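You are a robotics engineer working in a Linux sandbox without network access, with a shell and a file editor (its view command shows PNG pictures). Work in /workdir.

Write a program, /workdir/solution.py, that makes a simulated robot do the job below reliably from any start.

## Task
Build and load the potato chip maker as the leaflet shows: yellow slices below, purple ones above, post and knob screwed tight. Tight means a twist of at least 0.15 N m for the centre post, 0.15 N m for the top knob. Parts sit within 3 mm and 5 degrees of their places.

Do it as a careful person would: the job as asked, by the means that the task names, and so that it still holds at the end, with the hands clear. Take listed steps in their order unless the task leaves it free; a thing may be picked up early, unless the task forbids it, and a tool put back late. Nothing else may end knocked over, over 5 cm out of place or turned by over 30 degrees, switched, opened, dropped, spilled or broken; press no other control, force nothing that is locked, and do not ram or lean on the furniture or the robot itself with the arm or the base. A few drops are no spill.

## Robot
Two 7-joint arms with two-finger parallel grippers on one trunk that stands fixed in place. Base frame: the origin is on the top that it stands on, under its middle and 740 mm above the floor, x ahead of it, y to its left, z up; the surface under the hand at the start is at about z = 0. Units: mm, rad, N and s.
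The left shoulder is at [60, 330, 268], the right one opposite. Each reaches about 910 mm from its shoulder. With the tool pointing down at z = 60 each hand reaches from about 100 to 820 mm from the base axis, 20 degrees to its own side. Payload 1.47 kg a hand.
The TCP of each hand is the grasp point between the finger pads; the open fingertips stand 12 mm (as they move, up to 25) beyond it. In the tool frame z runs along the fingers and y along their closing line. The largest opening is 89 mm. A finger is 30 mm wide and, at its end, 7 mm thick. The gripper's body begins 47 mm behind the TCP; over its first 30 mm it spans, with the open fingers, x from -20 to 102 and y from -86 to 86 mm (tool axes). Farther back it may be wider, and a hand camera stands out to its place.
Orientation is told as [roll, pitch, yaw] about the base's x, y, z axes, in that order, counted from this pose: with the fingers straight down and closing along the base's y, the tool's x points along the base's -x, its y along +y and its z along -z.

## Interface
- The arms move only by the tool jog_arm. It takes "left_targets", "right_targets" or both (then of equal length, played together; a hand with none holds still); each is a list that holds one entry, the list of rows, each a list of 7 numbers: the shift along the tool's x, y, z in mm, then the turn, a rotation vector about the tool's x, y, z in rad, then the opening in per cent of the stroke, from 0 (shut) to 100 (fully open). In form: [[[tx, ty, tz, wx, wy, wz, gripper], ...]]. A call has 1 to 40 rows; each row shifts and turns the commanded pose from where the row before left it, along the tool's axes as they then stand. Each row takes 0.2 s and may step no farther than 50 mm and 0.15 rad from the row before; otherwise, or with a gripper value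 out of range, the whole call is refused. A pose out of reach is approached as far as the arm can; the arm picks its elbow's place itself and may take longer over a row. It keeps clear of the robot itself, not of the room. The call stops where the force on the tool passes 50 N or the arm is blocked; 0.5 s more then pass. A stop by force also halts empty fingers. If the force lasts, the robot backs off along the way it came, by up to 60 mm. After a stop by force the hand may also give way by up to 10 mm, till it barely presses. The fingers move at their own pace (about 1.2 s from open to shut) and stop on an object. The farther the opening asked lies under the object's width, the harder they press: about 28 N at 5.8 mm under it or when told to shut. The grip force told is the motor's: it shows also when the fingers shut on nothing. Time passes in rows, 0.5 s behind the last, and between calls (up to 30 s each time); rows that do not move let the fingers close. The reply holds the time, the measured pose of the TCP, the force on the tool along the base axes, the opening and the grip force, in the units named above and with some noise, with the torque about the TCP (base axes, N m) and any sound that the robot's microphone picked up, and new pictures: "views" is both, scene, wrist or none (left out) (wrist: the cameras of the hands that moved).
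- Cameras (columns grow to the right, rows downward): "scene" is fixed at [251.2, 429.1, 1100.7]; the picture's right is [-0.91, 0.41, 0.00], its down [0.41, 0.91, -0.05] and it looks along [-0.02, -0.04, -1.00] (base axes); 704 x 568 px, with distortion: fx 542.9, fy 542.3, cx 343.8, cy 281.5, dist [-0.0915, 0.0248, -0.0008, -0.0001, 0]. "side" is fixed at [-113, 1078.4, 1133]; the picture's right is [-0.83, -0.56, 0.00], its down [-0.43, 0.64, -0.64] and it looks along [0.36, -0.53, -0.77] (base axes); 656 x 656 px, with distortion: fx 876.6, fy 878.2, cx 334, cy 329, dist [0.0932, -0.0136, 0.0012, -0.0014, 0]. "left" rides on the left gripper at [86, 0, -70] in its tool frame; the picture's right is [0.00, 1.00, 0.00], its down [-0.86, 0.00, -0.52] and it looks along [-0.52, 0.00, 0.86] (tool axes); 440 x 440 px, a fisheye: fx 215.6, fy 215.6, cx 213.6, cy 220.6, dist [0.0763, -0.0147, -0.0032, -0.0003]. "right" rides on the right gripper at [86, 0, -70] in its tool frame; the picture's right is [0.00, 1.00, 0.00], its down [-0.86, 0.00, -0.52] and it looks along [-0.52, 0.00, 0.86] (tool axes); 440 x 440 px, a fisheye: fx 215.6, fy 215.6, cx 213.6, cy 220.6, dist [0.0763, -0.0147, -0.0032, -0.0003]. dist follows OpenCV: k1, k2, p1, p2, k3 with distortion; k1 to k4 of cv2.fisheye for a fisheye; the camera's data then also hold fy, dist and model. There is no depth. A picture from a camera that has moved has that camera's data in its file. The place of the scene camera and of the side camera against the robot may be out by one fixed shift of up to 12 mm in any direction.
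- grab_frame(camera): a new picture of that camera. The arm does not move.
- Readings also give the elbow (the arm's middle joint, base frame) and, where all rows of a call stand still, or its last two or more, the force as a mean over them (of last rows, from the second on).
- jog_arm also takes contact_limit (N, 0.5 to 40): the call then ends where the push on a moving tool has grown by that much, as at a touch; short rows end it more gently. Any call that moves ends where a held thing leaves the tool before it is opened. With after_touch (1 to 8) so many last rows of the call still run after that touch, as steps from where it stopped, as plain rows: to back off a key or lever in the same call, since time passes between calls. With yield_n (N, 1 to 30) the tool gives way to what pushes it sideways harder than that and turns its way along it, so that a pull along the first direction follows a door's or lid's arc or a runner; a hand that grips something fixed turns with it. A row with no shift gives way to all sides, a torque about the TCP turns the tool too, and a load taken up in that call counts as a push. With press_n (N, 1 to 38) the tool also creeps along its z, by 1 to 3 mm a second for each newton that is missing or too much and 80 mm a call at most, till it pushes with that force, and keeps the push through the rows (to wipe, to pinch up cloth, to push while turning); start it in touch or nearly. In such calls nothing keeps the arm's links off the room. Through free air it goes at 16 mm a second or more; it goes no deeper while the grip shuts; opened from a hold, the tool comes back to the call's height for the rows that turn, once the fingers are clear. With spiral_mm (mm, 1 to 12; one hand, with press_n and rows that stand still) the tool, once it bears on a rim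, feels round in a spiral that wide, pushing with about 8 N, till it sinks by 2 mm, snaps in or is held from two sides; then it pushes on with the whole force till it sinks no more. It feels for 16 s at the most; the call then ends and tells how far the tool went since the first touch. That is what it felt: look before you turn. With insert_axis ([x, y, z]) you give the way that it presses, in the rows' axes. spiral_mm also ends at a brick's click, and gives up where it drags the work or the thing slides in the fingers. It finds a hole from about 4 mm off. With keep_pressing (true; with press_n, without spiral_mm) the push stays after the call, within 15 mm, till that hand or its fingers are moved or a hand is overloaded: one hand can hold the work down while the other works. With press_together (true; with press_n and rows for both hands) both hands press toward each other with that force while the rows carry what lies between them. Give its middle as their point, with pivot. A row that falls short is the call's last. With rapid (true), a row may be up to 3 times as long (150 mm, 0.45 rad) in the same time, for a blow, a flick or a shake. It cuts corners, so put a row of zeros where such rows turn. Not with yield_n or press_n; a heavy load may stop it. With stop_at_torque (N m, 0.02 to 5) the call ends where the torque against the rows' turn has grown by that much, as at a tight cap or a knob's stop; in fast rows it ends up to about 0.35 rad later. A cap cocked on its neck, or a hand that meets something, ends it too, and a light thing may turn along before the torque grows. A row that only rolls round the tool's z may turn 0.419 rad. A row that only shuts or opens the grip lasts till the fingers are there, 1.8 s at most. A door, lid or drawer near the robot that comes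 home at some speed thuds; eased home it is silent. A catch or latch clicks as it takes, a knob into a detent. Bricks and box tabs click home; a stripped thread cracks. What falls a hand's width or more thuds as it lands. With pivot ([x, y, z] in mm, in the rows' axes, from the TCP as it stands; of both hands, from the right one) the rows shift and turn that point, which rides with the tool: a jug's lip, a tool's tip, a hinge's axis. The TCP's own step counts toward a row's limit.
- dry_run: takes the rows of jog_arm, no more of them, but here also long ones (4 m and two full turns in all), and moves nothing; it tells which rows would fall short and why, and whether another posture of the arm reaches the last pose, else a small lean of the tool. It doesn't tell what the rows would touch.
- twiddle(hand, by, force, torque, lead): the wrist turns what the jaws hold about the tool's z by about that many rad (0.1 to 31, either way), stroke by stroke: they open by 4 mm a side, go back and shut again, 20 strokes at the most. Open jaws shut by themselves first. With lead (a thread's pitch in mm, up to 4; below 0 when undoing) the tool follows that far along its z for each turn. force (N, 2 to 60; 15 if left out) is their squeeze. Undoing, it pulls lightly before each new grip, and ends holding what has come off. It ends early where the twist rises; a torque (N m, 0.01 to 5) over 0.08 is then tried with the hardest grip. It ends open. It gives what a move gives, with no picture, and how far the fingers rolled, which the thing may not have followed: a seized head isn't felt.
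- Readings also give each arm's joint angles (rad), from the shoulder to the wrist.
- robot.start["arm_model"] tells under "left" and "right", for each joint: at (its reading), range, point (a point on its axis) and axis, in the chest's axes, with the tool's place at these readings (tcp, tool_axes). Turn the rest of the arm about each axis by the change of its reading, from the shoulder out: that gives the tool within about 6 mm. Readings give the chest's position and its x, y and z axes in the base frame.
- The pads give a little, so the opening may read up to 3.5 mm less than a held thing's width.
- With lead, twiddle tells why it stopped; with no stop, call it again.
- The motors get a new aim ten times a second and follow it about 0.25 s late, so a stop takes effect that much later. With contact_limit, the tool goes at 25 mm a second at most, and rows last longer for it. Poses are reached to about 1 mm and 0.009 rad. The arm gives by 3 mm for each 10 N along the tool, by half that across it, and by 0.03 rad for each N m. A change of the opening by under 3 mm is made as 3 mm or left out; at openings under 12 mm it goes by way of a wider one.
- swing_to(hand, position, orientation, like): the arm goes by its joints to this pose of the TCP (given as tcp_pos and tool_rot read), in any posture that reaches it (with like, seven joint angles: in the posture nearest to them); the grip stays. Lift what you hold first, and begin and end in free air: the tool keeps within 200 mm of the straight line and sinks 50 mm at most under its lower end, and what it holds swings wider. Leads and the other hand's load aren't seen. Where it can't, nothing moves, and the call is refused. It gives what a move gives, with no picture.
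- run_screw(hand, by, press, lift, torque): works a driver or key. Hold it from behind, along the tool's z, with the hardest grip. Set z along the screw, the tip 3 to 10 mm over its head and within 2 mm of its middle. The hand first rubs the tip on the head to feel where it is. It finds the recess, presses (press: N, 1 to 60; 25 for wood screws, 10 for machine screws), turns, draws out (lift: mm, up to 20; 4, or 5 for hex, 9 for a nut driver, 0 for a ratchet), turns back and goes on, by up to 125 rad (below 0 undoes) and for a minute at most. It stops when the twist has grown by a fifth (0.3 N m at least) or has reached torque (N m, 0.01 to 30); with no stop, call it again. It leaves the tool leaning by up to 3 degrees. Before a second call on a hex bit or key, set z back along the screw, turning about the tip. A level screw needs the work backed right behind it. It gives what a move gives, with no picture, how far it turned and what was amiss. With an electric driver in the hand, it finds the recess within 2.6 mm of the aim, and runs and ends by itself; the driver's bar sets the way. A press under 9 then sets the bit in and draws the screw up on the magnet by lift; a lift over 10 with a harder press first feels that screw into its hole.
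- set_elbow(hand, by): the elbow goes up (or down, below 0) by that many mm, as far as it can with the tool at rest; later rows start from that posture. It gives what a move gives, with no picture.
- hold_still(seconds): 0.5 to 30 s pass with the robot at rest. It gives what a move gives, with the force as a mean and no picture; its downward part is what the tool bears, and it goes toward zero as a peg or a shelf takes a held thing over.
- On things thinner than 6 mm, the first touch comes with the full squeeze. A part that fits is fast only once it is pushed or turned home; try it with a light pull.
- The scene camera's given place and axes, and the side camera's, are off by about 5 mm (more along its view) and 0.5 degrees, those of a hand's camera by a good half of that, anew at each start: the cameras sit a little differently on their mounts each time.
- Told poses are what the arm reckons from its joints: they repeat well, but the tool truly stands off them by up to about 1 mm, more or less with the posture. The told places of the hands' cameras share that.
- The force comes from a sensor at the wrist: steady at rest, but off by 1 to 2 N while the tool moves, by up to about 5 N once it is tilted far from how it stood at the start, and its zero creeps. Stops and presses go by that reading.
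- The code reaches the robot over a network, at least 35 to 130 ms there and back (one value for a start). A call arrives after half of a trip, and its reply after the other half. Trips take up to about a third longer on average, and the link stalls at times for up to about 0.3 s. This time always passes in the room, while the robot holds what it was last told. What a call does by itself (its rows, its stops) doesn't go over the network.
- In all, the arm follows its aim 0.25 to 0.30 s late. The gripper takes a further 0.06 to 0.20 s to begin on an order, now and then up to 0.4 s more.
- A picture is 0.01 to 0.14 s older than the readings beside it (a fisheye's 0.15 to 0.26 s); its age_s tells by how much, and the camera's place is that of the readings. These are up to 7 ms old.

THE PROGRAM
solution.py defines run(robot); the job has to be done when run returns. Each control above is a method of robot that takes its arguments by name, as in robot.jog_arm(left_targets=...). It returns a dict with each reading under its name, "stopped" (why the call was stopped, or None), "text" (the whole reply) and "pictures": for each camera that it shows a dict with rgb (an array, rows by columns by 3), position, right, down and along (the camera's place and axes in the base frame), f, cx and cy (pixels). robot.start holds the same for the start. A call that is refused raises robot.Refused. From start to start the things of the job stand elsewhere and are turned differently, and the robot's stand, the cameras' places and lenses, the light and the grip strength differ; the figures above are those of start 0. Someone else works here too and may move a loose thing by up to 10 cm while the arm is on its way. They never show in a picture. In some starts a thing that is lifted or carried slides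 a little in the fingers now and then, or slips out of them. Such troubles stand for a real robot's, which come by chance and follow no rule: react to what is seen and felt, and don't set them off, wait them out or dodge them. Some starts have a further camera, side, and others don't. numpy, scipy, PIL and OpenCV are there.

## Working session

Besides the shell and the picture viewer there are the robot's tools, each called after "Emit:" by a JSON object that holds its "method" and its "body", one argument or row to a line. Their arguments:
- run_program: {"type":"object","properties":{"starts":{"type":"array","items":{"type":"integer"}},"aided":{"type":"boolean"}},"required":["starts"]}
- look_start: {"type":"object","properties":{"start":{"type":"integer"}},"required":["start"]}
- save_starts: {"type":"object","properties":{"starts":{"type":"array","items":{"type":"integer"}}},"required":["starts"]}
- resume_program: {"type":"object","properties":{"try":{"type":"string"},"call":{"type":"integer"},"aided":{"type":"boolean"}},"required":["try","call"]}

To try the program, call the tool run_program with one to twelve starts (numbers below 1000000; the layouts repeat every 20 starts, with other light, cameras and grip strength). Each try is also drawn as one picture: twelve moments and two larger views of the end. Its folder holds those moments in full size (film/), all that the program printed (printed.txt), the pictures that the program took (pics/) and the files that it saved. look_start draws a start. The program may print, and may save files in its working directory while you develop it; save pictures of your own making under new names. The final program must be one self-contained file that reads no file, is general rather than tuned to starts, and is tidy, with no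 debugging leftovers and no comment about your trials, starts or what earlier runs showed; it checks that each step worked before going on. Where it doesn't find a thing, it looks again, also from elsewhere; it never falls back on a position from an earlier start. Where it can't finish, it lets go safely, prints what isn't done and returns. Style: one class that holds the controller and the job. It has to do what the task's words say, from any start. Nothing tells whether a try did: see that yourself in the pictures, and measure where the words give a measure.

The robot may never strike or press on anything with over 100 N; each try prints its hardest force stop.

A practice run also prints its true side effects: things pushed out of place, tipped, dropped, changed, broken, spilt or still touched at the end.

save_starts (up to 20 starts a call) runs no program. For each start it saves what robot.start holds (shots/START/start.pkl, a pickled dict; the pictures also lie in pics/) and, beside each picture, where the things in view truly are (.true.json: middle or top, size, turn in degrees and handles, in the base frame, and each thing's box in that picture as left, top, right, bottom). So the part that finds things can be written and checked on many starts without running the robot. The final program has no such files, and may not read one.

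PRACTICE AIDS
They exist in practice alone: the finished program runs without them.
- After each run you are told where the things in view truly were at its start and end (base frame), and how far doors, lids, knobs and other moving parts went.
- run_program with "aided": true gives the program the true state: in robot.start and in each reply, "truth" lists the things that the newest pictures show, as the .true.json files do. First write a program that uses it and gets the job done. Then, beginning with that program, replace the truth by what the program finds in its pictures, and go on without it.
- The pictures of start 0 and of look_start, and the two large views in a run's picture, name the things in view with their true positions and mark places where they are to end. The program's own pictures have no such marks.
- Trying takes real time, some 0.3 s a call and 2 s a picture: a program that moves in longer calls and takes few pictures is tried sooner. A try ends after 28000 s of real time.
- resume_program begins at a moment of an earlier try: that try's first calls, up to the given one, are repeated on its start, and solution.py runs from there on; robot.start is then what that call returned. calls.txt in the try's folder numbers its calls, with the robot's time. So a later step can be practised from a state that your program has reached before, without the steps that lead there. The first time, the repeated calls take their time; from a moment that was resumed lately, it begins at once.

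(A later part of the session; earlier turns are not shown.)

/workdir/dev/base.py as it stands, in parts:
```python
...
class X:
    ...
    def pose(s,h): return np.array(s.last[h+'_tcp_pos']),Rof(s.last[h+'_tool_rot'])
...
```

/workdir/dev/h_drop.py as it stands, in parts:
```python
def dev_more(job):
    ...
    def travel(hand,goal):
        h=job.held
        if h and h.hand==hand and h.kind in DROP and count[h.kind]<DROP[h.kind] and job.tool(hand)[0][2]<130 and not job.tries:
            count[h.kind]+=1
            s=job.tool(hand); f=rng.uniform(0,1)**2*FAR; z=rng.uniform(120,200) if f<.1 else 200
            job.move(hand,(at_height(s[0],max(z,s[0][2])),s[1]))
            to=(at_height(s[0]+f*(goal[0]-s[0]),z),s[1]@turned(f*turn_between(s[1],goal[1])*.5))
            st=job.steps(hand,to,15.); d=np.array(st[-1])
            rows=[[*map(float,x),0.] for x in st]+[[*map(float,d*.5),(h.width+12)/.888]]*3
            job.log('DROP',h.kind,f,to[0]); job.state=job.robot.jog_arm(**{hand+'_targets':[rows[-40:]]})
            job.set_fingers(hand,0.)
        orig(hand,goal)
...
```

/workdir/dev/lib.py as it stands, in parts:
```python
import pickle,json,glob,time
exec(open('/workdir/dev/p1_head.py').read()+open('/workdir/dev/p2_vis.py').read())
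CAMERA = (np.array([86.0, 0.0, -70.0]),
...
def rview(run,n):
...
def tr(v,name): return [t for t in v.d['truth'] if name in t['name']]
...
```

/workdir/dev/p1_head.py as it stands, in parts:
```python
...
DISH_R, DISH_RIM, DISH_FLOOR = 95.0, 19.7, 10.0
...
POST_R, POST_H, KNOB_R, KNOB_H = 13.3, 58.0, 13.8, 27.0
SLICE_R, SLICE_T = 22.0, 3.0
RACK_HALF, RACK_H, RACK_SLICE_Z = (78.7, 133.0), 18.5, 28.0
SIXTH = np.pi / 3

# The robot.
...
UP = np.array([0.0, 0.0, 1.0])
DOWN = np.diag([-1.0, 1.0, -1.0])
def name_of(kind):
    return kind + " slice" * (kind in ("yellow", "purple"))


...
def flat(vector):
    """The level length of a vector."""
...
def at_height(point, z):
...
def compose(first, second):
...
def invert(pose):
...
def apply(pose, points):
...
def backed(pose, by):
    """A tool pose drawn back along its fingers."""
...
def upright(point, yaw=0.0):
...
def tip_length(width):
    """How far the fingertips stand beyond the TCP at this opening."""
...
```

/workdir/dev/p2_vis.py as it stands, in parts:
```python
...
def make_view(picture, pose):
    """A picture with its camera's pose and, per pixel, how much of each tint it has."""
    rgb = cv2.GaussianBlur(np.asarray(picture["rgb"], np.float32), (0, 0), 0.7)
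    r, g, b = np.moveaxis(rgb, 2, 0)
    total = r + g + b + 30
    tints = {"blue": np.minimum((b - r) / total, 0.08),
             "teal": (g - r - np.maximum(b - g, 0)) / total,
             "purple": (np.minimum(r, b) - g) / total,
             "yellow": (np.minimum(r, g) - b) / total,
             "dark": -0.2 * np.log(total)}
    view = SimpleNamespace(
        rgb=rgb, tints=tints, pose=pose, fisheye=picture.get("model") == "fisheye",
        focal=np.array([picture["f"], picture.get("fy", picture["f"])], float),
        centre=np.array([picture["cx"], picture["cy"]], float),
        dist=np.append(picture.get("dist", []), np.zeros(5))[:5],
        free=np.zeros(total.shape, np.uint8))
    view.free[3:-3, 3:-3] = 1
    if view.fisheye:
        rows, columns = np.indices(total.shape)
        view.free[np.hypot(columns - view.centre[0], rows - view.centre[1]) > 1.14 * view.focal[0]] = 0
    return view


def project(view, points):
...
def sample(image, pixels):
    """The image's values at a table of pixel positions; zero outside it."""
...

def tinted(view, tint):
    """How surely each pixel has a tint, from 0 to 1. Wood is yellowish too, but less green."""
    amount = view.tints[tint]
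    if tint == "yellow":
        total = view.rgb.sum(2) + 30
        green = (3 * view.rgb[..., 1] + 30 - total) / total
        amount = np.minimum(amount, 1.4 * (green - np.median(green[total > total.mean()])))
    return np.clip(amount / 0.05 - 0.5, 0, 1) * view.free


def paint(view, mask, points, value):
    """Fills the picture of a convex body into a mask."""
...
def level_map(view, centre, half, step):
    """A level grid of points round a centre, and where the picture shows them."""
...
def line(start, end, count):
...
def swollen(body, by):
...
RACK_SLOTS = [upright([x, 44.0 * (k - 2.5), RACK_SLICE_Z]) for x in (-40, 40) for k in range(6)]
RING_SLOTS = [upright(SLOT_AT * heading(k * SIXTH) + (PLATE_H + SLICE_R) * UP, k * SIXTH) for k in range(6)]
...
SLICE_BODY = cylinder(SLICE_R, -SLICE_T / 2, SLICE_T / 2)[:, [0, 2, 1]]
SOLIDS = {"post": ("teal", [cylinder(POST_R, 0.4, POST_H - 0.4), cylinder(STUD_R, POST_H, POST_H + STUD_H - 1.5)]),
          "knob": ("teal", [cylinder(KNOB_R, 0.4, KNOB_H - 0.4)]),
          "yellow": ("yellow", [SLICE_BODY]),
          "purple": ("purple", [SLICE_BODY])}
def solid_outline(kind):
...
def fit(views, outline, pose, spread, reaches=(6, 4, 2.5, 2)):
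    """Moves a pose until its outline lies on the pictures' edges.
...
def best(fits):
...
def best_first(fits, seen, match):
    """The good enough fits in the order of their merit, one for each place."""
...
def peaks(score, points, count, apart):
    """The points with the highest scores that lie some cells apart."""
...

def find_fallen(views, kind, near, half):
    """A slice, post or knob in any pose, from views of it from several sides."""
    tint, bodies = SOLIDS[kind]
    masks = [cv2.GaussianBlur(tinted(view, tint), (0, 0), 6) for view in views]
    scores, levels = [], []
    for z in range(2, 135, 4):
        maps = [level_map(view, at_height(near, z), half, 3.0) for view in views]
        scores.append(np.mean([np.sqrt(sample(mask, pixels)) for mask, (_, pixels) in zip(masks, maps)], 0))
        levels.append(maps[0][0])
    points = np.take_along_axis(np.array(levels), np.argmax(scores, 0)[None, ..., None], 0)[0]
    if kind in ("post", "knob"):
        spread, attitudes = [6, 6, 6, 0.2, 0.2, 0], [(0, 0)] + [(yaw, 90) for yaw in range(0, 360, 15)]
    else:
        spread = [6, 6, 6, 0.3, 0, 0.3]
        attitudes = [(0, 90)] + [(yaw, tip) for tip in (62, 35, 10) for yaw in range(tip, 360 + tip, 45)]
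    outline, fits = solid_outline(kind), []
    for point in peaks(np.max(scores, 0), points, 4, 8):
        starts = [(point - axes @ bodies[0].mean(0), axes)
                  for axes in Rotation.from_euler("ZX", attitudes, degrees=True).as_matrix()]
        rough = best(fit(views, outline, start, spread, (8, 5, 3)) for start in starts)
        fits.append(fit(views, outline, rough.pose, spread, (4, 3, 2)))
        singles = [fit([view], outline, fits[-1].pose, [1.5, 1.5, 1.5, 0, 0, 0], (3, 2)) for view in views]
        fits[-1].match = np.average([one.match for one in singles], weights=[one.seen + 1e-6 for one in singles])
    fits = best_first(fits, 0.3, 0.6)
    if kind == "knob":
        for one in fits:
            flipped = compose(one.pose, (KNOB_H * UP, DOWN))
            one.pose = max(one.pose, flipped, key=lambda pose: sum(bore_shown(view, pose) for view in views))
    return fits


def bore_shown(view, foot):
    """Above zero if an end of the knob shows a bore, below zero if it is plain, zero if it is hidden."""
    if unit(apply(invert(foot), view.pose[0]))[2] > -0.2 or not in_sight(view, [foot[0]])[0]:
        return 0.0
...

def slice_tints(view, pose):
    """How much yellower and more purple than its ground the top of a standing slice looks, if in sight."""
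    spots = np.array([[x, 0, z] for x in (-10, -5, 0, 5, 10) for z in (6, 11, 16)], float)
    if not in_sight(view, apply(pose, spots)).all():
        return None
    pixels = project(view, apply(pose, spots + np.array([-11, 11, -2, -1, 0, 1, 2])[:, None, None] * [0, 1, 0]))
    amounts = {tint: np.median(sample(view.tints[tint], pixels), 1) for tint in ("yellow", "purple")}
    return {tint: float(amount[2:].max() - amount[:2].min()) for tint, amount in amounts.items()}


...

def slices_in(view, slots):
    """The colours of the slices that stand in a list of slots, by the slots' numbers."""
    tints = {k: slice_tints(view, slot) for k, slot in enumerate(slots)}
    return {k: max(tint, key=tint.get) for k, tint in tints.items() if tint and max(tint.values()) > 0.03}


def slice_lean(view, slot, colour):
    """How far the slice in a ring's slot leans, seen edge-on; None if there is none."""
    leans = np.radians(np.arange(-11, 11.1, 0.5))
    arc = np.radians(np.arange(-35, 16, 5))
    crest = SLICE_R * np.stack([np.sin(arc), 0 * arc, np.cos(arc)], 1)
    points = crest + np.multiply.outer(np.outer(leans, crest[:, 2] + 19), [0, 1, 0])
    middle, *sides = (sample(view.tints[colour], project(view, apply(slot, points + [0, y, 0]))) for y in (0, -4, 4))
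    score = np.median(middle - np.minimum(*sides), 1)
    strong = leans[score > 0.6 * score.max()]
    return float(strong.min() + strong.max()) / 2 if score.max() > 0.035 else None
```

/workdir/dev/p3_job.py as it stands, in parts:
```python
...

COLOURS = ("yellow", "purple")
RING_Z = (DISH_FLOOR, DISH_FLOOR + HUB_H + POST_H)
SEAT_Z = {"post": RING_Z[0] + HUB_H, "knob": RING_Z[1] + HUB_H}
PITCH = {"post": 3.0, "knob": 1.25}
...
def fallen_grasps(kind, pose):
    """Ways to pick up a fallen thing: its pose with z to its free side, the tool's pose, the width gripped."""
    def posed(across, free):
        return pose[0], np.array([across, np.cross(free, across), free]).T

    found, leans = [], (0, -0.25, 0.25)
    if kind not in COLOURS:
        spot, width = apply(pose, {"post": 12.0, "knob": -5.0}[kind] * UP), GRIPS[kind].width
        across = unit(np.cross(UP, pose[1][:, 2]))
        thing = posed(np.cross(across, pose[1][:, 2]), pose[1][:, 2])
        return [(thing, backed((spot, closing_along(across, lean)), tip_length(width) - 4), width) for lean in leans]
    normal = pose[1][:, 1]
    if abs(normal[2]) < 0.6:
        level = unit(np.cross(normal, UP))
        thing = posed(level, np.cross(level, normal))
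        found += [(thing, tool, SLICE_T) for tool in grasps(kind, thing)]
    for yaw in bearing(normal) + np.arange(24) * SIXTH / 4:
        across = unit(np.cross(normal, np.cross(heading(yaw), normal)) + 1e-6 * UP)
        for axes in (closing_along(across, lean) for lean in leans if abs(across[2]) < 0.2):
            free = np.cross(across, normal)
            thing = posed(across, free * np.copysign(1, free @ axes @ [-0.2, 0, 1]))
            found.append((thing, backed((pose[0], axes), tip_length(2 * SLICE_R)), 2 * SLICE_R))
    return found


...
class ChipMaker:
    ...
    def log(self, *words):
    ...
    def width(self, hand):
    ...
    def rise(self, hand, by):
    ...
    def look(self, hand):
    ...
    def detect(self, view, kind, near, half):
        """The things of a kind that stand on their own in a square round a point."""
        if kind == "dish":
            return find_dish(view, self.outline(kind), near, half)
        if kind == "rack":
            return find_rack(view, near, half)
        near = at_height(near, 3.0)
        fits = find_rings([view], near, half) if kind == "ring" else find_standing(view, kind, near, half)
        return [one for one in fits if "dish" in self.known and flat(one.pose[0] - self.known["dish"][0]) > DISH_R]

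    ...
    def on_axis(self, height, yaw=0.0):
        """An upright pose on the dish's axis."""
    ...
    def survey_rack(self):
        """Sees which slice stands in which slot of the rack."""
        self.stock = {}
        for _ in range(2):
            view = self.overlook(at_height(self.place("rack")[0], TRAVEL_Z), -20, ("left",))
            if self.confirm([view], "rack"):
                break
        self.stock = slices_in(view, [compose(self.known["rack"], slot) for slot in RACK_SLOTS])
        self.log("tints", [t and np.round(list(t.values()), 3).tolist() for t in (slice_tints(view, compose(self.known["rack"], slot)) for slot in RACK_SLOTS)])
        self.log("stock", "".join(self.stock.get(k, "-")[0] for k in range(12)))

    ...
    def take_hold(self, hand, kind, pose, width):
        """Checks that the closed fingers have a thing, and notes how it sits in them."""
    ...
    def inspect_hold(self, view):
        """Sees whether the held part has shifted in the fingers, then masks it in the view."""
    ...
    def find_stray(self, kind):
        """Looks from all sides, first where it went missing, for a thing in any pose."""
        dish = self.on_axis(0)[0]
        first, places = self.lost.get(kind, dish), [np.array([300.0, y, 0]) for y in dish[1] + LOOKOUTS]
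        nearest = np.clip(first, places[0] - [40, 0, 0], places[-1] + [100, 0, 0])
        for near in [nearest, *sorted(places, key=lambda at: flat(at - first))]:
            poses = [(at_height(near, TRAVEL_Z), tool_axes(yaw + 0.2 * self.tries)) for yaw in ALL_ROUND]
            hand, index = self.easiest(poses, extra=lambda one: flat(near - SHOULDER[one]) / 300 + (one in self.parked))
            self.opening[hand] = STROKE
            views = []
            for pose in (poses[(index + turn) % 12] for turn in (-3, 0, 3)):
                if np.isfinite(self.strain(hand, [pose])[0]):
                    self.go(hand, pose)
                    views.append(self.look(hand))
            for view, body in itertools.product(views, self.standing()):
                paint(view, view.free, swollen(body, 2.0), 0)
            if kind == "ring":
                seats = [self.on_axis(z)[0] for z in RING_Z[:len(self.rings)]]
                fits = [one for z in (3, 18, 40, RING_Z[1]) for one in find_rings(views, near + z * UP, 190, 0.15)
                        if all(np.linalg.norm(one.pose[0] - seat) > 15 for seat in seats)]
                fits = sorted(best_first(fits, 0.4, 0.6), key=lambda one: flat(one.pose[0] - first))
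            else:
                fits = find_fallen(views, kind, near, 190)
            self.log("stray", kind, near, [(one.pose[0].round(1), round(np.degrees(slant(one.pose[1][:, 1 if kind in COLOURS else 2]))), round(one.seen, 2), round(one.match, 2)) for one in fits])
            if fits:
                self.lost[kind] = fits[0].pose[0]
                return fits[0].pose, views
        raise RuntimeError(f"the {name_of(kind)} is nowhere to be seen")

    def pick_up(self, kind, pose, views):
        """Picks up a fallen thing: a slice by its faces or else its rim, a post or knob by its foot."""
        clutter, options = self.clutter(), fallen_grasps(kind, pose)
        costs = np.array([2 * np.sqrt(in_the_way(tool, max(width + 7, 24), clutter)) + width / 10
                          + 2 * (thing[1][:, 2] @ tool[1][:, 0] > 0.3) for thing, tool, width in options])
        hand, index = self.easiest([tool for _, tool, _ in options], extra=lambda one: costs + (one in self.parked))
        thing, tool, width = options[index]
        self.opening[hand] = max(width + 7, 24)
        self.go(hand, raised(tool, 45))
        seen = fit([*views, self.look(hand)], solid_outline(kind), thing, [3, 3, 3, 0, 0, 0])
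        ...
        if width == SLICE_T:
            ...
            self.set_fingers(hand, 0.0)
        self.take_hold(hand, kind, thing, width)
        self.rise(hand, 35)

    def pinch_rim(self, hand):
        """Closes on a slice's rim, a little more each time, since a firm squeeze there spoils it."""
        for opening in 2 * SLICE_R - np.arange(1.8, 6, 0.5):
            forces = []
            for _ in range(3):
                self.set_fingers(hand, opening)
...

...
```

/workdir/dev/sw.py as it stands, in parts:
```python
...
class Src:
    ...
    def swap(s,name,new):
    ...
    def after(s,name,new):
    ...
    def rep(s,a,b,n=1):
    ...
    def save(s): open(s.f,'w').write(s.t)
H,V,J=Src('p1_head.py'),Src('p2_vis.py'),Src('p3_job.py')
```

View /workdir/v/a.png

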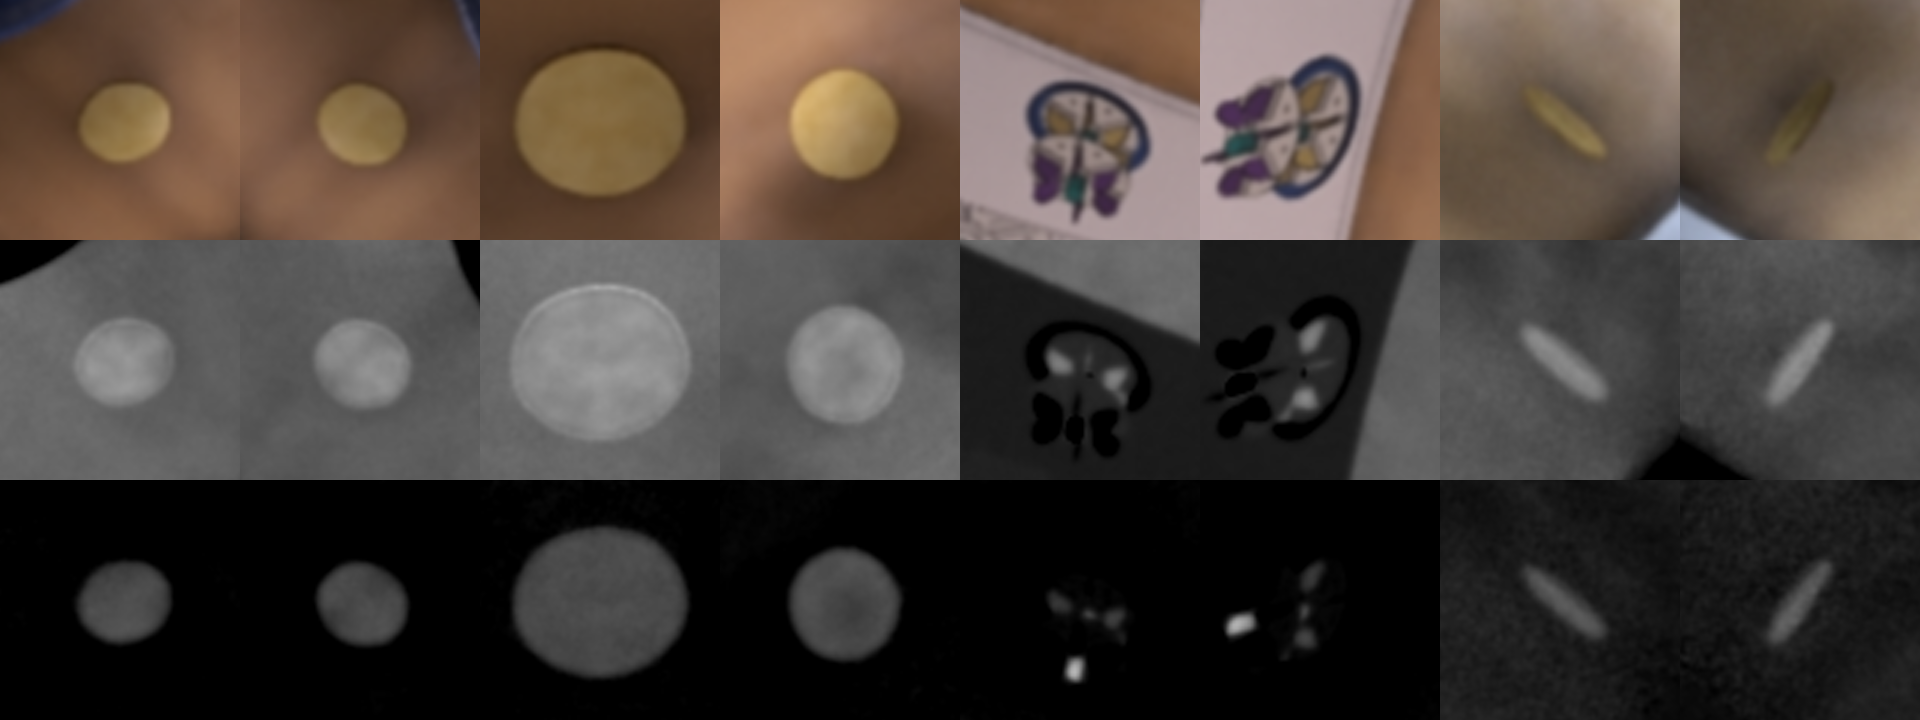

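```bash
cd /workdir/dev && python3 - <<'E'
from sw import *
V.swap('find_fallen','''
def find_fallen(views, kind, near, half):
    """A slice, post or knob in any pose, from views of it from several sides."""
    tint, bodies = SOLIDS[kind]
    masks = [tinted(view, tint) for view in views]
    blobs = [np.sqrt(cv2.GaussianBlur(mask, (0, 0), 6)) for mask in masks]
    scores, levels = [], []
    for z in range(2, 135, 4):
        maps = [level_map(view, at_height(near, z), half, 3.0) for view in views]
        scores.append(np.mean([sample(blob, pixels) for blob, (_, pixels) in zip(blobs, maps)], 0))
        levels.append(maps[0][0])
    points = np.take_along_axis(np.array(levels), np.argmax(scores, 0)[None, ..., None], 0)[0]
    if kind in ("post", "knob"):
        spread, attitudes = [6, 6, 6, 0.2, 0.2, 0], [(0, 0)] + [(yaw, 90) for yaw in range(0, 360, 15)]
    else:
        spread = [6, 6, 6, 0.3, 0, 0.3]
        attitudes = [(0, 90)] + [(yaw, tip) for tip in (62, 35, 10) for yaw in range(tip, 360 + tip, 45)]
    outline, fits = solid_outline(kind), []
    for point in peaks(np.max(scores, 0), points, 5, 8):
        starts = [(point - axes @ bodies[0].mean(0), axes)
                  for axes in Rotation.from_euler("ZX", attitudes, degrees=True).as_matrix()]
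        rough = best(fit(views, outline, start, spread, (8, 5, 3)) for start in starts)
        fits.append(fit(views, outline, rough.pose, spread, (4, 3, 2)))
        body = apply(fits[-1].pose, bodies[0])
        fits[-1].edge = fits[-1].match
        fits[-1].fill = sum(overlap(view, mask, body) for view, mask in zip(views, masks))
        fits[-1].fill = fits[-1].fill[0] / (fits[-1].fill[1] + 1)
    fits = best_first(fits, 0.3, 0.6)
    if kind == "knob":
        for one in fits:
            flipped = compose(one.pose, (KNOB_H * UP, DOWN))
            one.pose = max(one.pose, flipped, key=lambda pose: sum(bore_shown(view, pose) for view in views))
    return fits
''')
V.after('find_standing','''
def overlap(view, mask, body):
    """The area that a body's picture shares with a mask, and the area of both together close by."""
    inside = np.zeros_like(view.free)
    paint(view, inside, body, 1)
    inside *= view.free
    return np.array([(inside * mask).sum(), (np.maximum(inside, mask) * cv2.dilate(inside, np.ones((11, 11)))).sum()])
''')
E
cat > t2.py <<'E'
from lib import *
import re,sys,lib
from multiprocessing import Pool
lib.best_first=lambda f,s,m: sorted(f,key=lambda o:-o.match)
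def one(a):
    run,n,kind,x,y=a
    ns=[int(f[-7:-4]) for f in sorted(glob.glob(f'/workdir/runs/{run}/c*.pkl'))]
    n=int(n); vs=[rview(run,m) for m in ns if n-4<=m<=n]
    T={tuple(t['centre']):t for v in vs for t in tr(v,'slice')}; S=[]
    for t in T.values():
        if min(abs(t['centre'][2]-z) for z in (28,35,111))<1.5 and t['tilt']<12:
            for v in vs: paint(v,v.free,swollen(apply(upright(t['centre'],np.radians(t['yaw'])),SLICE_BODY),2),0)
        else: S.append(t)
    near=np.array([float(x),float(y),0]); fs=find_fallen(vs,kind,near,190)
    inw=[t for t in S if kind in t['name'] and np.abs(t['centre']-near)[:2].max()<170]
    d=lambda o:min([np.linalg.norm(t['centre']-o.pose[0]) for t in T.values()]+[999])
    good=[o for o in fs if d(o)<8][:1]; bad=[o for o in fs if d(o)>30]
    f=lambda o:'%s s%.2f e%.2f f%.2f'%(o.pose[0].round(0),o.seen,o.edge,o.fill)
    return f"{run[-2:]} {n} {[(t['centre'],t['tilt']) for t in inw][:1]} good {[f(o)+' d%.1f'%d(o) for o in good]} bad {[f(o) for o in sorted(bad,key=lambda o:-o.edge-o.fill)[:1]]}"
jobs=[]
for run in sys.argv[2:]:
    run=run.split('/')[-1]; L=open(f'/workdir/runs/{run}/log.txt').read()
    jobs+=[(run,*a) for a in re.findall(r'\[(\d+) [\d.]+\] stray (yellow|purple) \[ *(\S+) +(\S+)',L)[:int(sys.argv[1])]]
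cv2.setNumThreads(1)
with Pool(4) as p: print(*p.map(one,jobs),sep='\n')
E
nproc; python3 t2.py 11 ../runs/027_start6[124] ../runs/019_start56
```

```text
2
61 57 [([372.0, 474.0, 22.0], 7)] good ['[373. 472.  26.] s1.00 e0.65 f0.54 d4.4'] bad ['[496. 419.  42.] s1.00 e0.49 f0.12']
61 98 [([322.0, 426.0, 32.0], 8)] good ['[321. 426.  34.] s1.00 e0.75 f0.40 d2.1'] bad ['[489. 421.  45.] s0.94 e0.47 f0.14']
61 137 [([348.0, 459.0, 14.0], 55)] good ['[349. 459.  16.] s1.00 e0.77 f0.93 d2.0'] bad ['[497. 419.  41.] s1.00 e0.49 f0.11']
61 170 [] good [] bad ['[ 444. -168.   57.] s0.63 e0.26 f0.04']
61 176 [] good [] bad ['[ 416. -153.   81.] s0.69 e0.19 f0.04']
61 182 [] good [] bad ['[493.  82.  65.] s0.68 e0.40 f0.04']
61 188 [] good [] bad ['[493. 400.  45.] s0.59 e0.69 f0.13']
61 245 [([346.0, 461.0, 13.0], 58)] good ['[346. 461.  15.] s1.00 e0.77 f0.93 d1.8'] bad ['[529. 428.  32.] s0.91 e0.46 f0.14']
61 271 [] good [] bad ['[ 444. -166.   58.] s0.69 e0.28 f0.03']
61 277 [] good [] bad ['[ 415. -152.   81.] s0.68 e0.22 f0.06']
61 283 [] good [] bad ['[460. -22. 140.] s0.31 e0.32 f0.03']
62 48 [] good [] bad ['[ 490. -177.   14.] s0.79 e0.34 f0.07']
62 54 [] good [] bad ['[ 450. -237.   28.] s0.67 e0.25 f0.15']
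62 60 [] good [] bad ['[ 455. -301.   22.] s1.00 e0.34 f0.15']
62 66 [] good [] bad ['[116. 196.  22.] s1.00 e0.00 f0.16']
62 91 [([261.0, 144.0, 22.0], 8)] good ['[260. 146.  18.] s1.00 e0.56 f0.72 d4.4'] bad ['[236. 114. 133.] s1.00 e0.08 f0.15']
62 97 [([261.0, 144.0, 22.0], 8)] good ['[260. 145.  20.] s1.00 e0.85 f0.71 d2.4'] bad ['[299. 121. 129.] s1.00 e0.17 f0.13']
62 173 [([372.0, 61.0, 14.0], 56)] good ['[372.  62.  12.] s1.00 e0.87 f0.85 d2.4'] bad ['[364.  46.  63.] s1.00 e0.40 f0.40']
62 198 [([372.0, 62.0, 14.0], 57)] good ['[372.  63.  12.] s1.00 e0.81 f0.85 d2.2'] bad ['[396.  48.  35.] s1.00 e0.21 f0.26']
62 236 [([372.0, 63.0, 13.0], 58)] good ['[372.  65.  12.] s1.00 e0.91 f0.87 d2.2'] bad []
62 270 [([316.0, 17.0, 35.0], 12)] good ['[317.  17.  34.] s1.00 e0.78 f0.50 d1.5'] bad []
62 300 [([317.0, 16.0, 35.0], 12)] good ['[317.  18.  33.] s1.00 e0.75 f0.45 d3.0'] bad ['[338.  -8. 131.] s0.94 e0.23 f0.08']
64 47 [] good [] bad ['[494.  91.  40.] s1.00 e0.65 f0.15']
64 66 [] good [] bad ['[502. 108.  38.] s1.00 e0.47 f0.10']
64 72 [] good [] bad ['[494.  98.  40.] s1.00 e0.56 f0.16']
64 113 [([370.0, 172.0, 22.0], 7)] good ['[370. 172.  23.] s1.00 e0.42 f0.63 d1.5'] bad ['[503.  97.  41.] s1.00 e0.47 f0.12']
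64 119 [([370.0, 172.0, 22.0], 7)] good ['[369. 172.  22.] s1.00 e0.52 f0.52 d1.2'] bad ['[494.  98.  41.] s1.00 e0.57 f0.16']
64 125 [([370.0, 172.0, 22.0], 7)] good ['[370. 172.  22.] s1.00 e0.81 f0.60 d0.6'] bad ['[495.  91.  40.] s0.77 e0.72 f0.14']
64 165 [([386.0, 160.0, 1.0], 90)] good ['[384. 161.  -0.] s1.00 e0.57 f0.91 d2.3'] bad []
64 211 [([385.0, 160.0, 1.0], 90)] good ['[386. 158.   4.] s1.00 e0.37 f0.90 d4.1'] bad ['[380. 104.  61.] s1.00 e0.12 f0.20']
64 217 [([385.0, 160.0, 1.0], 90)] good ['[385. 160.   0.] s1.00 e0.24 f0.87 d0.7'] bad ['[376. 104.  52.] s1.00 e0.08 f0.17']
64 223 [] good [] bad ['[491.  69.  60.] s0.67 e0.59 f0.09']
64 229 [([385.0, 160.0, 1.0], 90)] good ['[384. 161.  -1.] s1.00 e0.40 f0.92 d2.1'] bad []
56 499 [([329.0, 567.0, 40.0], 8)] good ['[330. 568.  38.] s1.00 e0.68 f0.60 d2.0'] bad ['[343. 550.  83.] s1.00 e0.28 f0.17']
56 523 [([329.0, 568.0, 40.0], 8)] good ['[328. 566.  39.] s1.00 e0.56 f0.55 d2.5'] bad ['[340. 559.   8.] s1.00 e0.37 f0.40']
56 529 [([329.0, 568.0, 40.0], 8)] good ['[330. 565.  40.] s1.00 e0.60 f0.53 d3.2'] bad ['[343. 556.  12.] s1.00 e0.36 f0.47']
56 535 [([329.0, 568.0, 40.0], 8)] good ['[330. 570.  38.] s1.00 e0.61 f0.46 d2.7'] bad ['[457. 237.  63.] s0.67 e0.46 f0.20']
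56 620 [([286.0, 257.0, 111.0], 23)] good ['[286. 256. 111.] s0.88 e0.66 f0.63 d0.7'] bad ['[466. 210.  61.] s0.93 e0.43 f0.30']
56 626 [([286.0, 257.0, 111.0], 23)] good ['[286. 255. 111.] s0.84 e0.67 f0.62 d1.9'] bad []
56 632 [([286.0, 257.0, 111.0], 23)] good ['[287. 256. 111.] s0.96 e0.71 f0.62 d1.1'] bad ['[501. 219.  10.] s1.00 e0.36 f0.31']
56 638 [([330.0, 569.0, 40.0], 8)] good ['[329. 567.  45.] s1.00 e0.54 f0.45 d5.3'] bad ['[323. 589.  73.] s1.00 e0.25 f0.12']
56 644 [] good [] bad ['[443. 175.  90.] s0.68 e0.46 f0.21']
56 650 [] good [] bad ['[323. 598.  60.] s0.88 e0.31 f0.15']
56 656 [] good [] bad ['[111. -24. 135.] s0.31 e0.25 f0.14']
```

```bash
cd /workdir/dev && python3 - <<'E'
from sw import *
V.rep('''             "dark": -0.2 * np.log(total)}
''','''             "dark": -0.2 * np.log(total)}
    green = (2 * g - r - b) / total  # wood is yellowish too, but less green than a slice
    tints["lemon"] = np.minimum(tints["yellow"], 1.4 * (green - np.median(green[total > total.mean()])))
''')
V.rep('"yellow": ("yellow", [SLICE_BODY])','"yellow": ("lemon", [SLICE_BODY])')
V.swap('tinted','''
def tinted(view, tint):
    """How surely each pixel has a tint, from 0 to 1."""
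    return np.clip(view.tints[tint] / 0.05 - 0.5, 0, 1) * view.free
''')
V.rep('''        fits.append(fit(views, outline, rough.pose, spread, (4, 3, 2)))
        body = apply(fits[-1].pose, bodies[0])
        fits[-1].edge = fits[-1].match
        fits[-1].fill = sum(overlap(view, mask, body) for view, mask in zip(views, masks))
        fits[-1].fill = fits[-1].fill[0] / (fits[-1].fill[1] + 1)
    fits = best_first(fits, 0.3, 0.6)
''','''        one = fit(views, outline, rough.pose, spread, (4, 3, 2))
        shared, joint = sum(overlap(view, mask, apply(one.pose, bodies[0])) for view, mask in zip(views, masks))
        one.match = (one.match + 2 * shared / (joint + 1)) / 3
        fits.append(one)
    fits = best_first(fits, 0.3, 0.43)
''')
V.swap('slice_tints','')
V.swap('slices_in','''
def slices_in(view, rack):
    """The colours of the slices that seem to stand in the rack, by their slots' numbers."""
    ground = project(view, apply(rack, line([0, -110, RACK_H], [0, 110, RACK_H], 23)[0]))[None]
    spots = np.array([[[x, y, z] for x in (-10, -5, 0, 5, 10) for z in (-2, 3, 8)] for y in (-2, -1, 0, 1, 2)])
    stock = {}
    for k, slot in enumerate(RACK_SLOTS):
        pixels = project(view, apply(compose(rack, slot), spots))
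        more = {tint: np.median(sample(view.tints[tint], pixels), 1).max() - np.median(sample(view.tints[tint], ground))
                for tint in COLOURS}
        if max(more.values()) > 0.03 and sample(view.free, pixels).mean() > 0.5:
            stock[k] = max(more, key=more.get)
    return stock
''')
V.rep('''    middle, *sides = (sample(view.tints[colour], project(view, apply(slot, points + [0, y, 0]))) for y in (0, -4, 4))
    score = np.median(middle - np.minimum(*sides), 1)
''','''    at = {y: sample(view.tints[colour], project(view, apply(slot, points + [0, y, 0]))) for y in (0, -4, 4, -9, 9)}
    score = np.median(at[0] - np.maximum.reduce([np.minimum(at[-4], at[4]), at[-9], at[9]]), 1)
''')
J.rep('COLOURS = ("yellow", "purple")\n','')
H.rep('SIXTH = np.pi / 3\n','COLOURS = ("yellow", "purple")\nSIXTH = np.pi / 3\n')
H.rep('(kind in ("yellow", "purple"))','(kind in COLOURS)')
import re
J.t=re.sub(r'        self.log\("tints".*\n','',J.t); J.save()
J.rep('slices_in(view, [compose(self.known["rack"], slot) for slot in RACK_SLOTS])','slices_in(view, self.known["rack"])')
J.rep('''            found.append((thing, backed((pose[0], axes), tip_length(2 * SLICE_R)), 2 * SLICE_R))
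''','''            tools = [compose((pose[0], axes), upright([x, 0, -tip_length(2 * SLICE_R)])) for x in (0, -5, 5, -9, 9)]
            found += [(thing, tool, 2 * SLICE_R) for tool in tools]
''')
J.rep('''            self.log("stray", kind''','''            fits = [one for one in fits if kind == "ring" or self.rests(apply(one.pose, SOLIDS[kind][1][0]))]
            self.log("stray", kind''')
J.after('clutter','''
    def rests(self, body):
        """Whether there is something for a body to rest on, as there is not for one printed on the leaflet."""
        lowest = body[np.argmin(body[:, 2])]
        on_rack = "rack" in self.known and (np.abs(apply(invert(self.known["rack"]), lowest))[:2] - 20 < RACK_HALF).all()
        return lowest[2] < 9 or on_rack or flat(lowest - self.on_axis(0)[0]) < DISH_R + 20
''')
J.rep('''        for opening in 2 * SLICE_R - np.arange(1.8, 6, 0.5):
            forces = []
''','''        self.rise(hand, tip_length(2 * SLICE_R - 2) - tip_length(self.width(hand)))
        for opening in 2 * SLICE_R - np.arange(1.8, 6, 0.5):
            forces = []
''')
J.rep('''        self.take_hold(hand, kind, thing, width)
        self.rise(hand, 35)
''','''        self.take_hold(hand, kind, thing, width)
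        self.rise(hand, 45)
        self.inspect_hold(self.look(hand))
''')
J.rep('max(width + 7, 24)','max(width + 6, 22)',2)
E
sed -i 's/and not job.tries:/and job.opening[hand]==0 and h.pose[1][2,2]<-.6 and not job.tries:/' h_drop.py
cat > t3.py <<'E'
# checks slices_in and slice_lean against the truth
from lib import *
import re,sys,lib
bad=0;tot=0;S={True:[],False:[]}
src=open('/workdir/dev/p2_vis.py').read(); a=src.index('def slice_lean'); exec(src[a:].replace('return float(strong.min() + strong.max()) / 2 if score.max() > 0.035 else None','return score.max(),float(strong.min() + strong.max()) / 2 if len(strong) else 0'))
for run in sys.argv[1:]:
    run=run.split('/')[-1]; L=open(f'/workdir/runs/{run}/log.txt').read()
    for n,x,y,z,yaw in re.findall(r'\[(\d+) [\d.]+\] confirm rack \[ *(\S+) +(\S+) +(\S+) *\] (\S+).*\n.*(?:tints|stock)',L):
        v=rview(run,int(n)); rack=upright([float(x),float(y),float(z)],np.radians(float(yaw))); st=slices_in(v,rack)
        for k,s in enumerate(RACK_SLOTS):
            t=[t for t in tr(v,'slice') if np.linalg.norm(t['centre']-compose(rack,s)[0])<9]; tot+=1
            if (t[0]['name'][:6] if t else None)!=st.get(k): print('stock',run,n,k,st.get(k),t[:1] and t[0]['name'])
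    for n,tier,x,y,z,yaw in re.findall(r'\[(\d+) [\d.]+\] see ring (\d) \[ *(\S+) +(\S+) +(\S+) *\] (\S+).*\n.*leans',L):
        v=rview(run,int(n)); ring=upright([float(x),float(y),10+76*int(tier)],np.radians(float(yaw)))
        for k,s in enumerate(RING_SLOTS):
            p=compose(ring,s); t=[t for t in tr(v,'slice') if np.linalg.norm(t['centre']-p[0])<7]
            S[bool(t)].append((round(float(slice_lean(v,p,COLOURS[int(tier)])[0]),3),run,n,tier,k))
print(tot,len(S[True]),len(S[False])); print(sorted(S[True])[:6]); print(sorted(S[False])[-6:])
E
python3 t3.py ../runs/019_* ../runs/027_*
```

```text
stock 027_start62 85 5 yellow []
stock 027_start62 134 5 yellow []
stock 027_start62 192 5 yellow []
stock 027_start62 213 5 yellow []
stock 027_start62 264 5 yellow []
stock 027_start62 294 5 yellow []
stock 027_start62 359 5 yellow []
stock 027_start62 383 5 yellow []
stock 027_start62 406 5 yellow []
stock 027_start62 450 4 yellow []
stock 027_start62 450 5 yellow []
1260 416 532
[(-0.003, '027_start63', '114', '0', 2), (0.002, '027_start63', '155', '0', 2), (0.003, '027_start63', '194', '0', 2), (0.004, '027_start63', '132', '0', 2), (0.004, '027_start63', '286', '0', 2), (0.005, '027_start63', '306', '0', 2)]
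[(0.011, '027_start63', '395', '0', 0), (0.011, '027_start66', '303', '0', 0), (0.011, '027_start66', '57', '0', 5), (0.012, '019_start59', '280', '1', 2), (0.012, '027_start65', '220', '0', 3), (0.013, '027_start61', '48', '0', 3)]
```

```bash
cd /workdir/dev; ls; cat mk.sh; wc -l p1_head.py p2_vis.py p3_job.py p4_dev.py; cat p1_head.py
```

```text
_h.py
_res.py
ba.pkl
ba.py
base.py
cam.py
e1.py
e2.py
e3.py
e4.py
ed1.py
ed2.py
ed3.py
ed4.py
ev.sh
fing.py
h_drop.py
h_pinch.py
inh.py
lat.py
lib.py
mk.sh
p1_head.py
p2_v1.bak
p2_v2.bak
p2_vis.py
p3_job.py
p3_v1.bak
p3_v2.bak
p3_v3.bak
p4_dev.py
res.py
sheet.py
sl.py
stray.py
strokes.py
sw.py
t1.py
t10.py
t11.py
t12.py
t13.py
t14.py
t2.py
t3.py
t4.py
t5.py
t6.py
t7.py
t8.py
t9.py
w1.py
x1.py
x2.py
x3.py
x4.py
#!/bin/sh
cd /workdir/dev; cat p1_head.py p2_vis.py p3_job.py p4_dev.py $1 > ../solution.py; python3 -m py_compile ../solution.py
  152 p1_head.py
  522 p2_vis.py
  836 p3_job.py
   37 p4_dev.py
 1547 total
"""Builds and loads the potato chip maker in the order of its leaflet.

Ring onto the dish's stud, six yellow slices, centre post, second ring, knob, six
purple slices. Things are located by fitting their outlines to the hand cameras'
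pictures, and each camera is calibrated on the fingers that it sees. A pose is a
pair (position, rotation matrix) in the base frame. Units: mm, rad, N and N m.
"""
import itertools
from collections import Counter, namedtuple
from contextlib import suppress
from functools import partial
from types import SimpleNamespace

import cv2
import numpy as np
from scipy.spatial.transform import Rotation

# The parts. Heights count from a part's foot; a slice's pose is that of its middle.
DISH_R, DISH_RIM, DISH_FLOOR = 95.0, 19.7, 10.0
STUD_R, STUD_H = 4.0, 31.0
RING_R, PLATE_H, HUB_R, HUB_H, BORE_R = 76.0, 3.0, 15.0, 18.0, 4.5
SLOT_AT, SLOT_H, DRAIN_AT, DRAIN_R = 50.0, 16.0, 55.0, 3.8
POST_R, POST_H, KNOB_R, KNOB_H = 13.3, 58.0, 13.8, 27.0
SLICE_R, SLICE_T = 22.0, 3.0
RACK_HALF, RACK_H, RACK_SLICE_Z = (78.7, 133.0), 18.5, 28.0
COLOURS = ("yellow", "purple")
SIXTH = np.pi / 3

# The robot.
HANDS = ("left", "right")
OTHER = {"left": "right", "right": "left"}
SHOULDER = {"left": np.array([60.0, 330.0, 268.0]), "right": np.array([60.0, -330.0, 268.0])}
STROKE, FINGER_HALF = 88.8, 15.0
PADS = np.array([0.0, 0.0, 15.0])
UP = np.array([0.0, 0.0, 1.0])
DOWN = np.diag([-1.0, 1.0, -1.0])


def name_of(kind):
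    return kind + " slice" * (kind in COLOURS)


# ---------------------------------------------------------------- geometry

def wrap(angle, period=2 * np.pi):
    return (angle + period / 2) % period - period / 2


def heading(angle):
    return np.stack([np.cos(angle), np.sin(angle), np.zeros_like(angle)], -1)


def bearing(vector):
    return float(np.arctan2(vector[1], vector[0]))


def flat(vector):
    """The level length of a vector."""
    return float(np.hypot(vector[0], vector[1]))


def unit(vector):
    return vector / np.linalg.norm(vector, axis=-1, keepdims=True)


def at_height(point, z):
    return np.array([point[0], point[1], z], float)


def turned(rotvec):
    return Rotation.from_rotvec(rotvec).as_matrix()


def turn_between(first, second):
    """The rotation vector, in the first one's axes, that leads to the second."""
    return Rotation.from_matrix(first.T @ second).as_rotvec()


def slant(axis):
    """The angle between a direction and the vertical."""
    return float(np.arctan2(flat(axis), axis[2]))


def compose(first, second):
    return first[0] + first[1] @ second[0], first[1] @ second[1]


def invert(pose):
    return -pose[1].T @ pose[0], pose[1].T


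def apply(pose, points):
    return pose[0] + np.asarray(points, float) @ pose[1].T


def raised(pose, by):
    return pose[0] + by * UP, pose[1]


def backed(pose, by):
    """A tool pose drawn back along its fingers."""
    return pose[0] - by * pose[1][:, 2], pose[1]


def upright(point, yaw=0.0):
    return np.asarray(point, float), turned(yaw * UP)


def spun(pose, by):
    """A pose turned about its own z."""
    return pose[0], pose[1] @ turned(by * UP)


def tool_axes(yaw, lean=0.0):
    """Fingers down with the camera looking along yaw; lean raises the camera's side."""
    return Rotation.from_euler("ZY", [yaw, lean]).as_matrix() @ DOWN


def closing_along(across, lean=0.0):
    """Fingers as nearly down as goes when they close along a direction, then leant."""
    ahead = unit(np.cross(UP, across))
    return np.array([ahead, across, np.cross(ahead, across)]).T @ turned([0, lean, 0])


def tip_length(width):
    """How far the fingertips stand beyond the TCP at this opening."""
    return float(np.sqrt(54.7 ** 2 - (35 - (STROKE - width) / 2) ** 2) - 29.4)


def joint_angles(model, chest, poses):
    """An arm's elbow-up joint angles for tool poses; NaN for those out of its reach."""
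    at, axes, points = (np.array(model[key], float) for key in ("at", "axis", "point"))
    targets, rotations = (np.array(column) for column in zip(*poses))
    out = targets - chest - points[0]
    azimuth = np.arctan2(out[:, 1], out[:, 0])
    roll = wrap(np.arctan2(rotations[:, 1, 0], rotations[:, 0, 0]) - azimuth)
    angles = np.tile([0, 0, 0, 2.2, 0, 0.9, 0], (len(poses), 1))
    angles[:, 0], angles[:, 6] = azimuth * axes[0, 2], -roll * axes[0, 2]
    for _ in range(40):
        frame, origin, lines = np.tile(np.eye(3), (len(poses), 1, 1)), np.tile(chest, (len(poses), 1)), []
        for joint in range(7):
            axis, point = frame @ axes[joint], frame @ points[joint] + origin
            frame = turned(axis * (angles[:, [joint]] - at[joint])) @ frame
            origin = point - frame @ points[joint]
            lines.append((axis * (joint != 2), point))
        tcp = frame @ np.array(model["tcp"]) + origin
        turns = Rotation.from_matrix(rotations @ np.array(model["tool_axes"]) @ frame.swapaxes(1, 2)).as_rotvec()
        miss = np.hstack([(targets - tcp) / 200, turns])
        slopes = np.stack([np.hstack([np.cross(axis, tcp - point) / 200, axis]) for axis, point in lines], 1)
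        steps = np.linalg.solve(slopes @ slopes.swapaxes(1, 2) + 0.003 * np.eye(7), slopes @ miss[..., None])[..., 0]
        angles += steps / np.maximum(1, np.abs(steps).max(1, keepdims=True) / 0.25)
    return np.where(np.abs(miss).max(1, keepdims=True) < 0.005, angles, np.nan)
```

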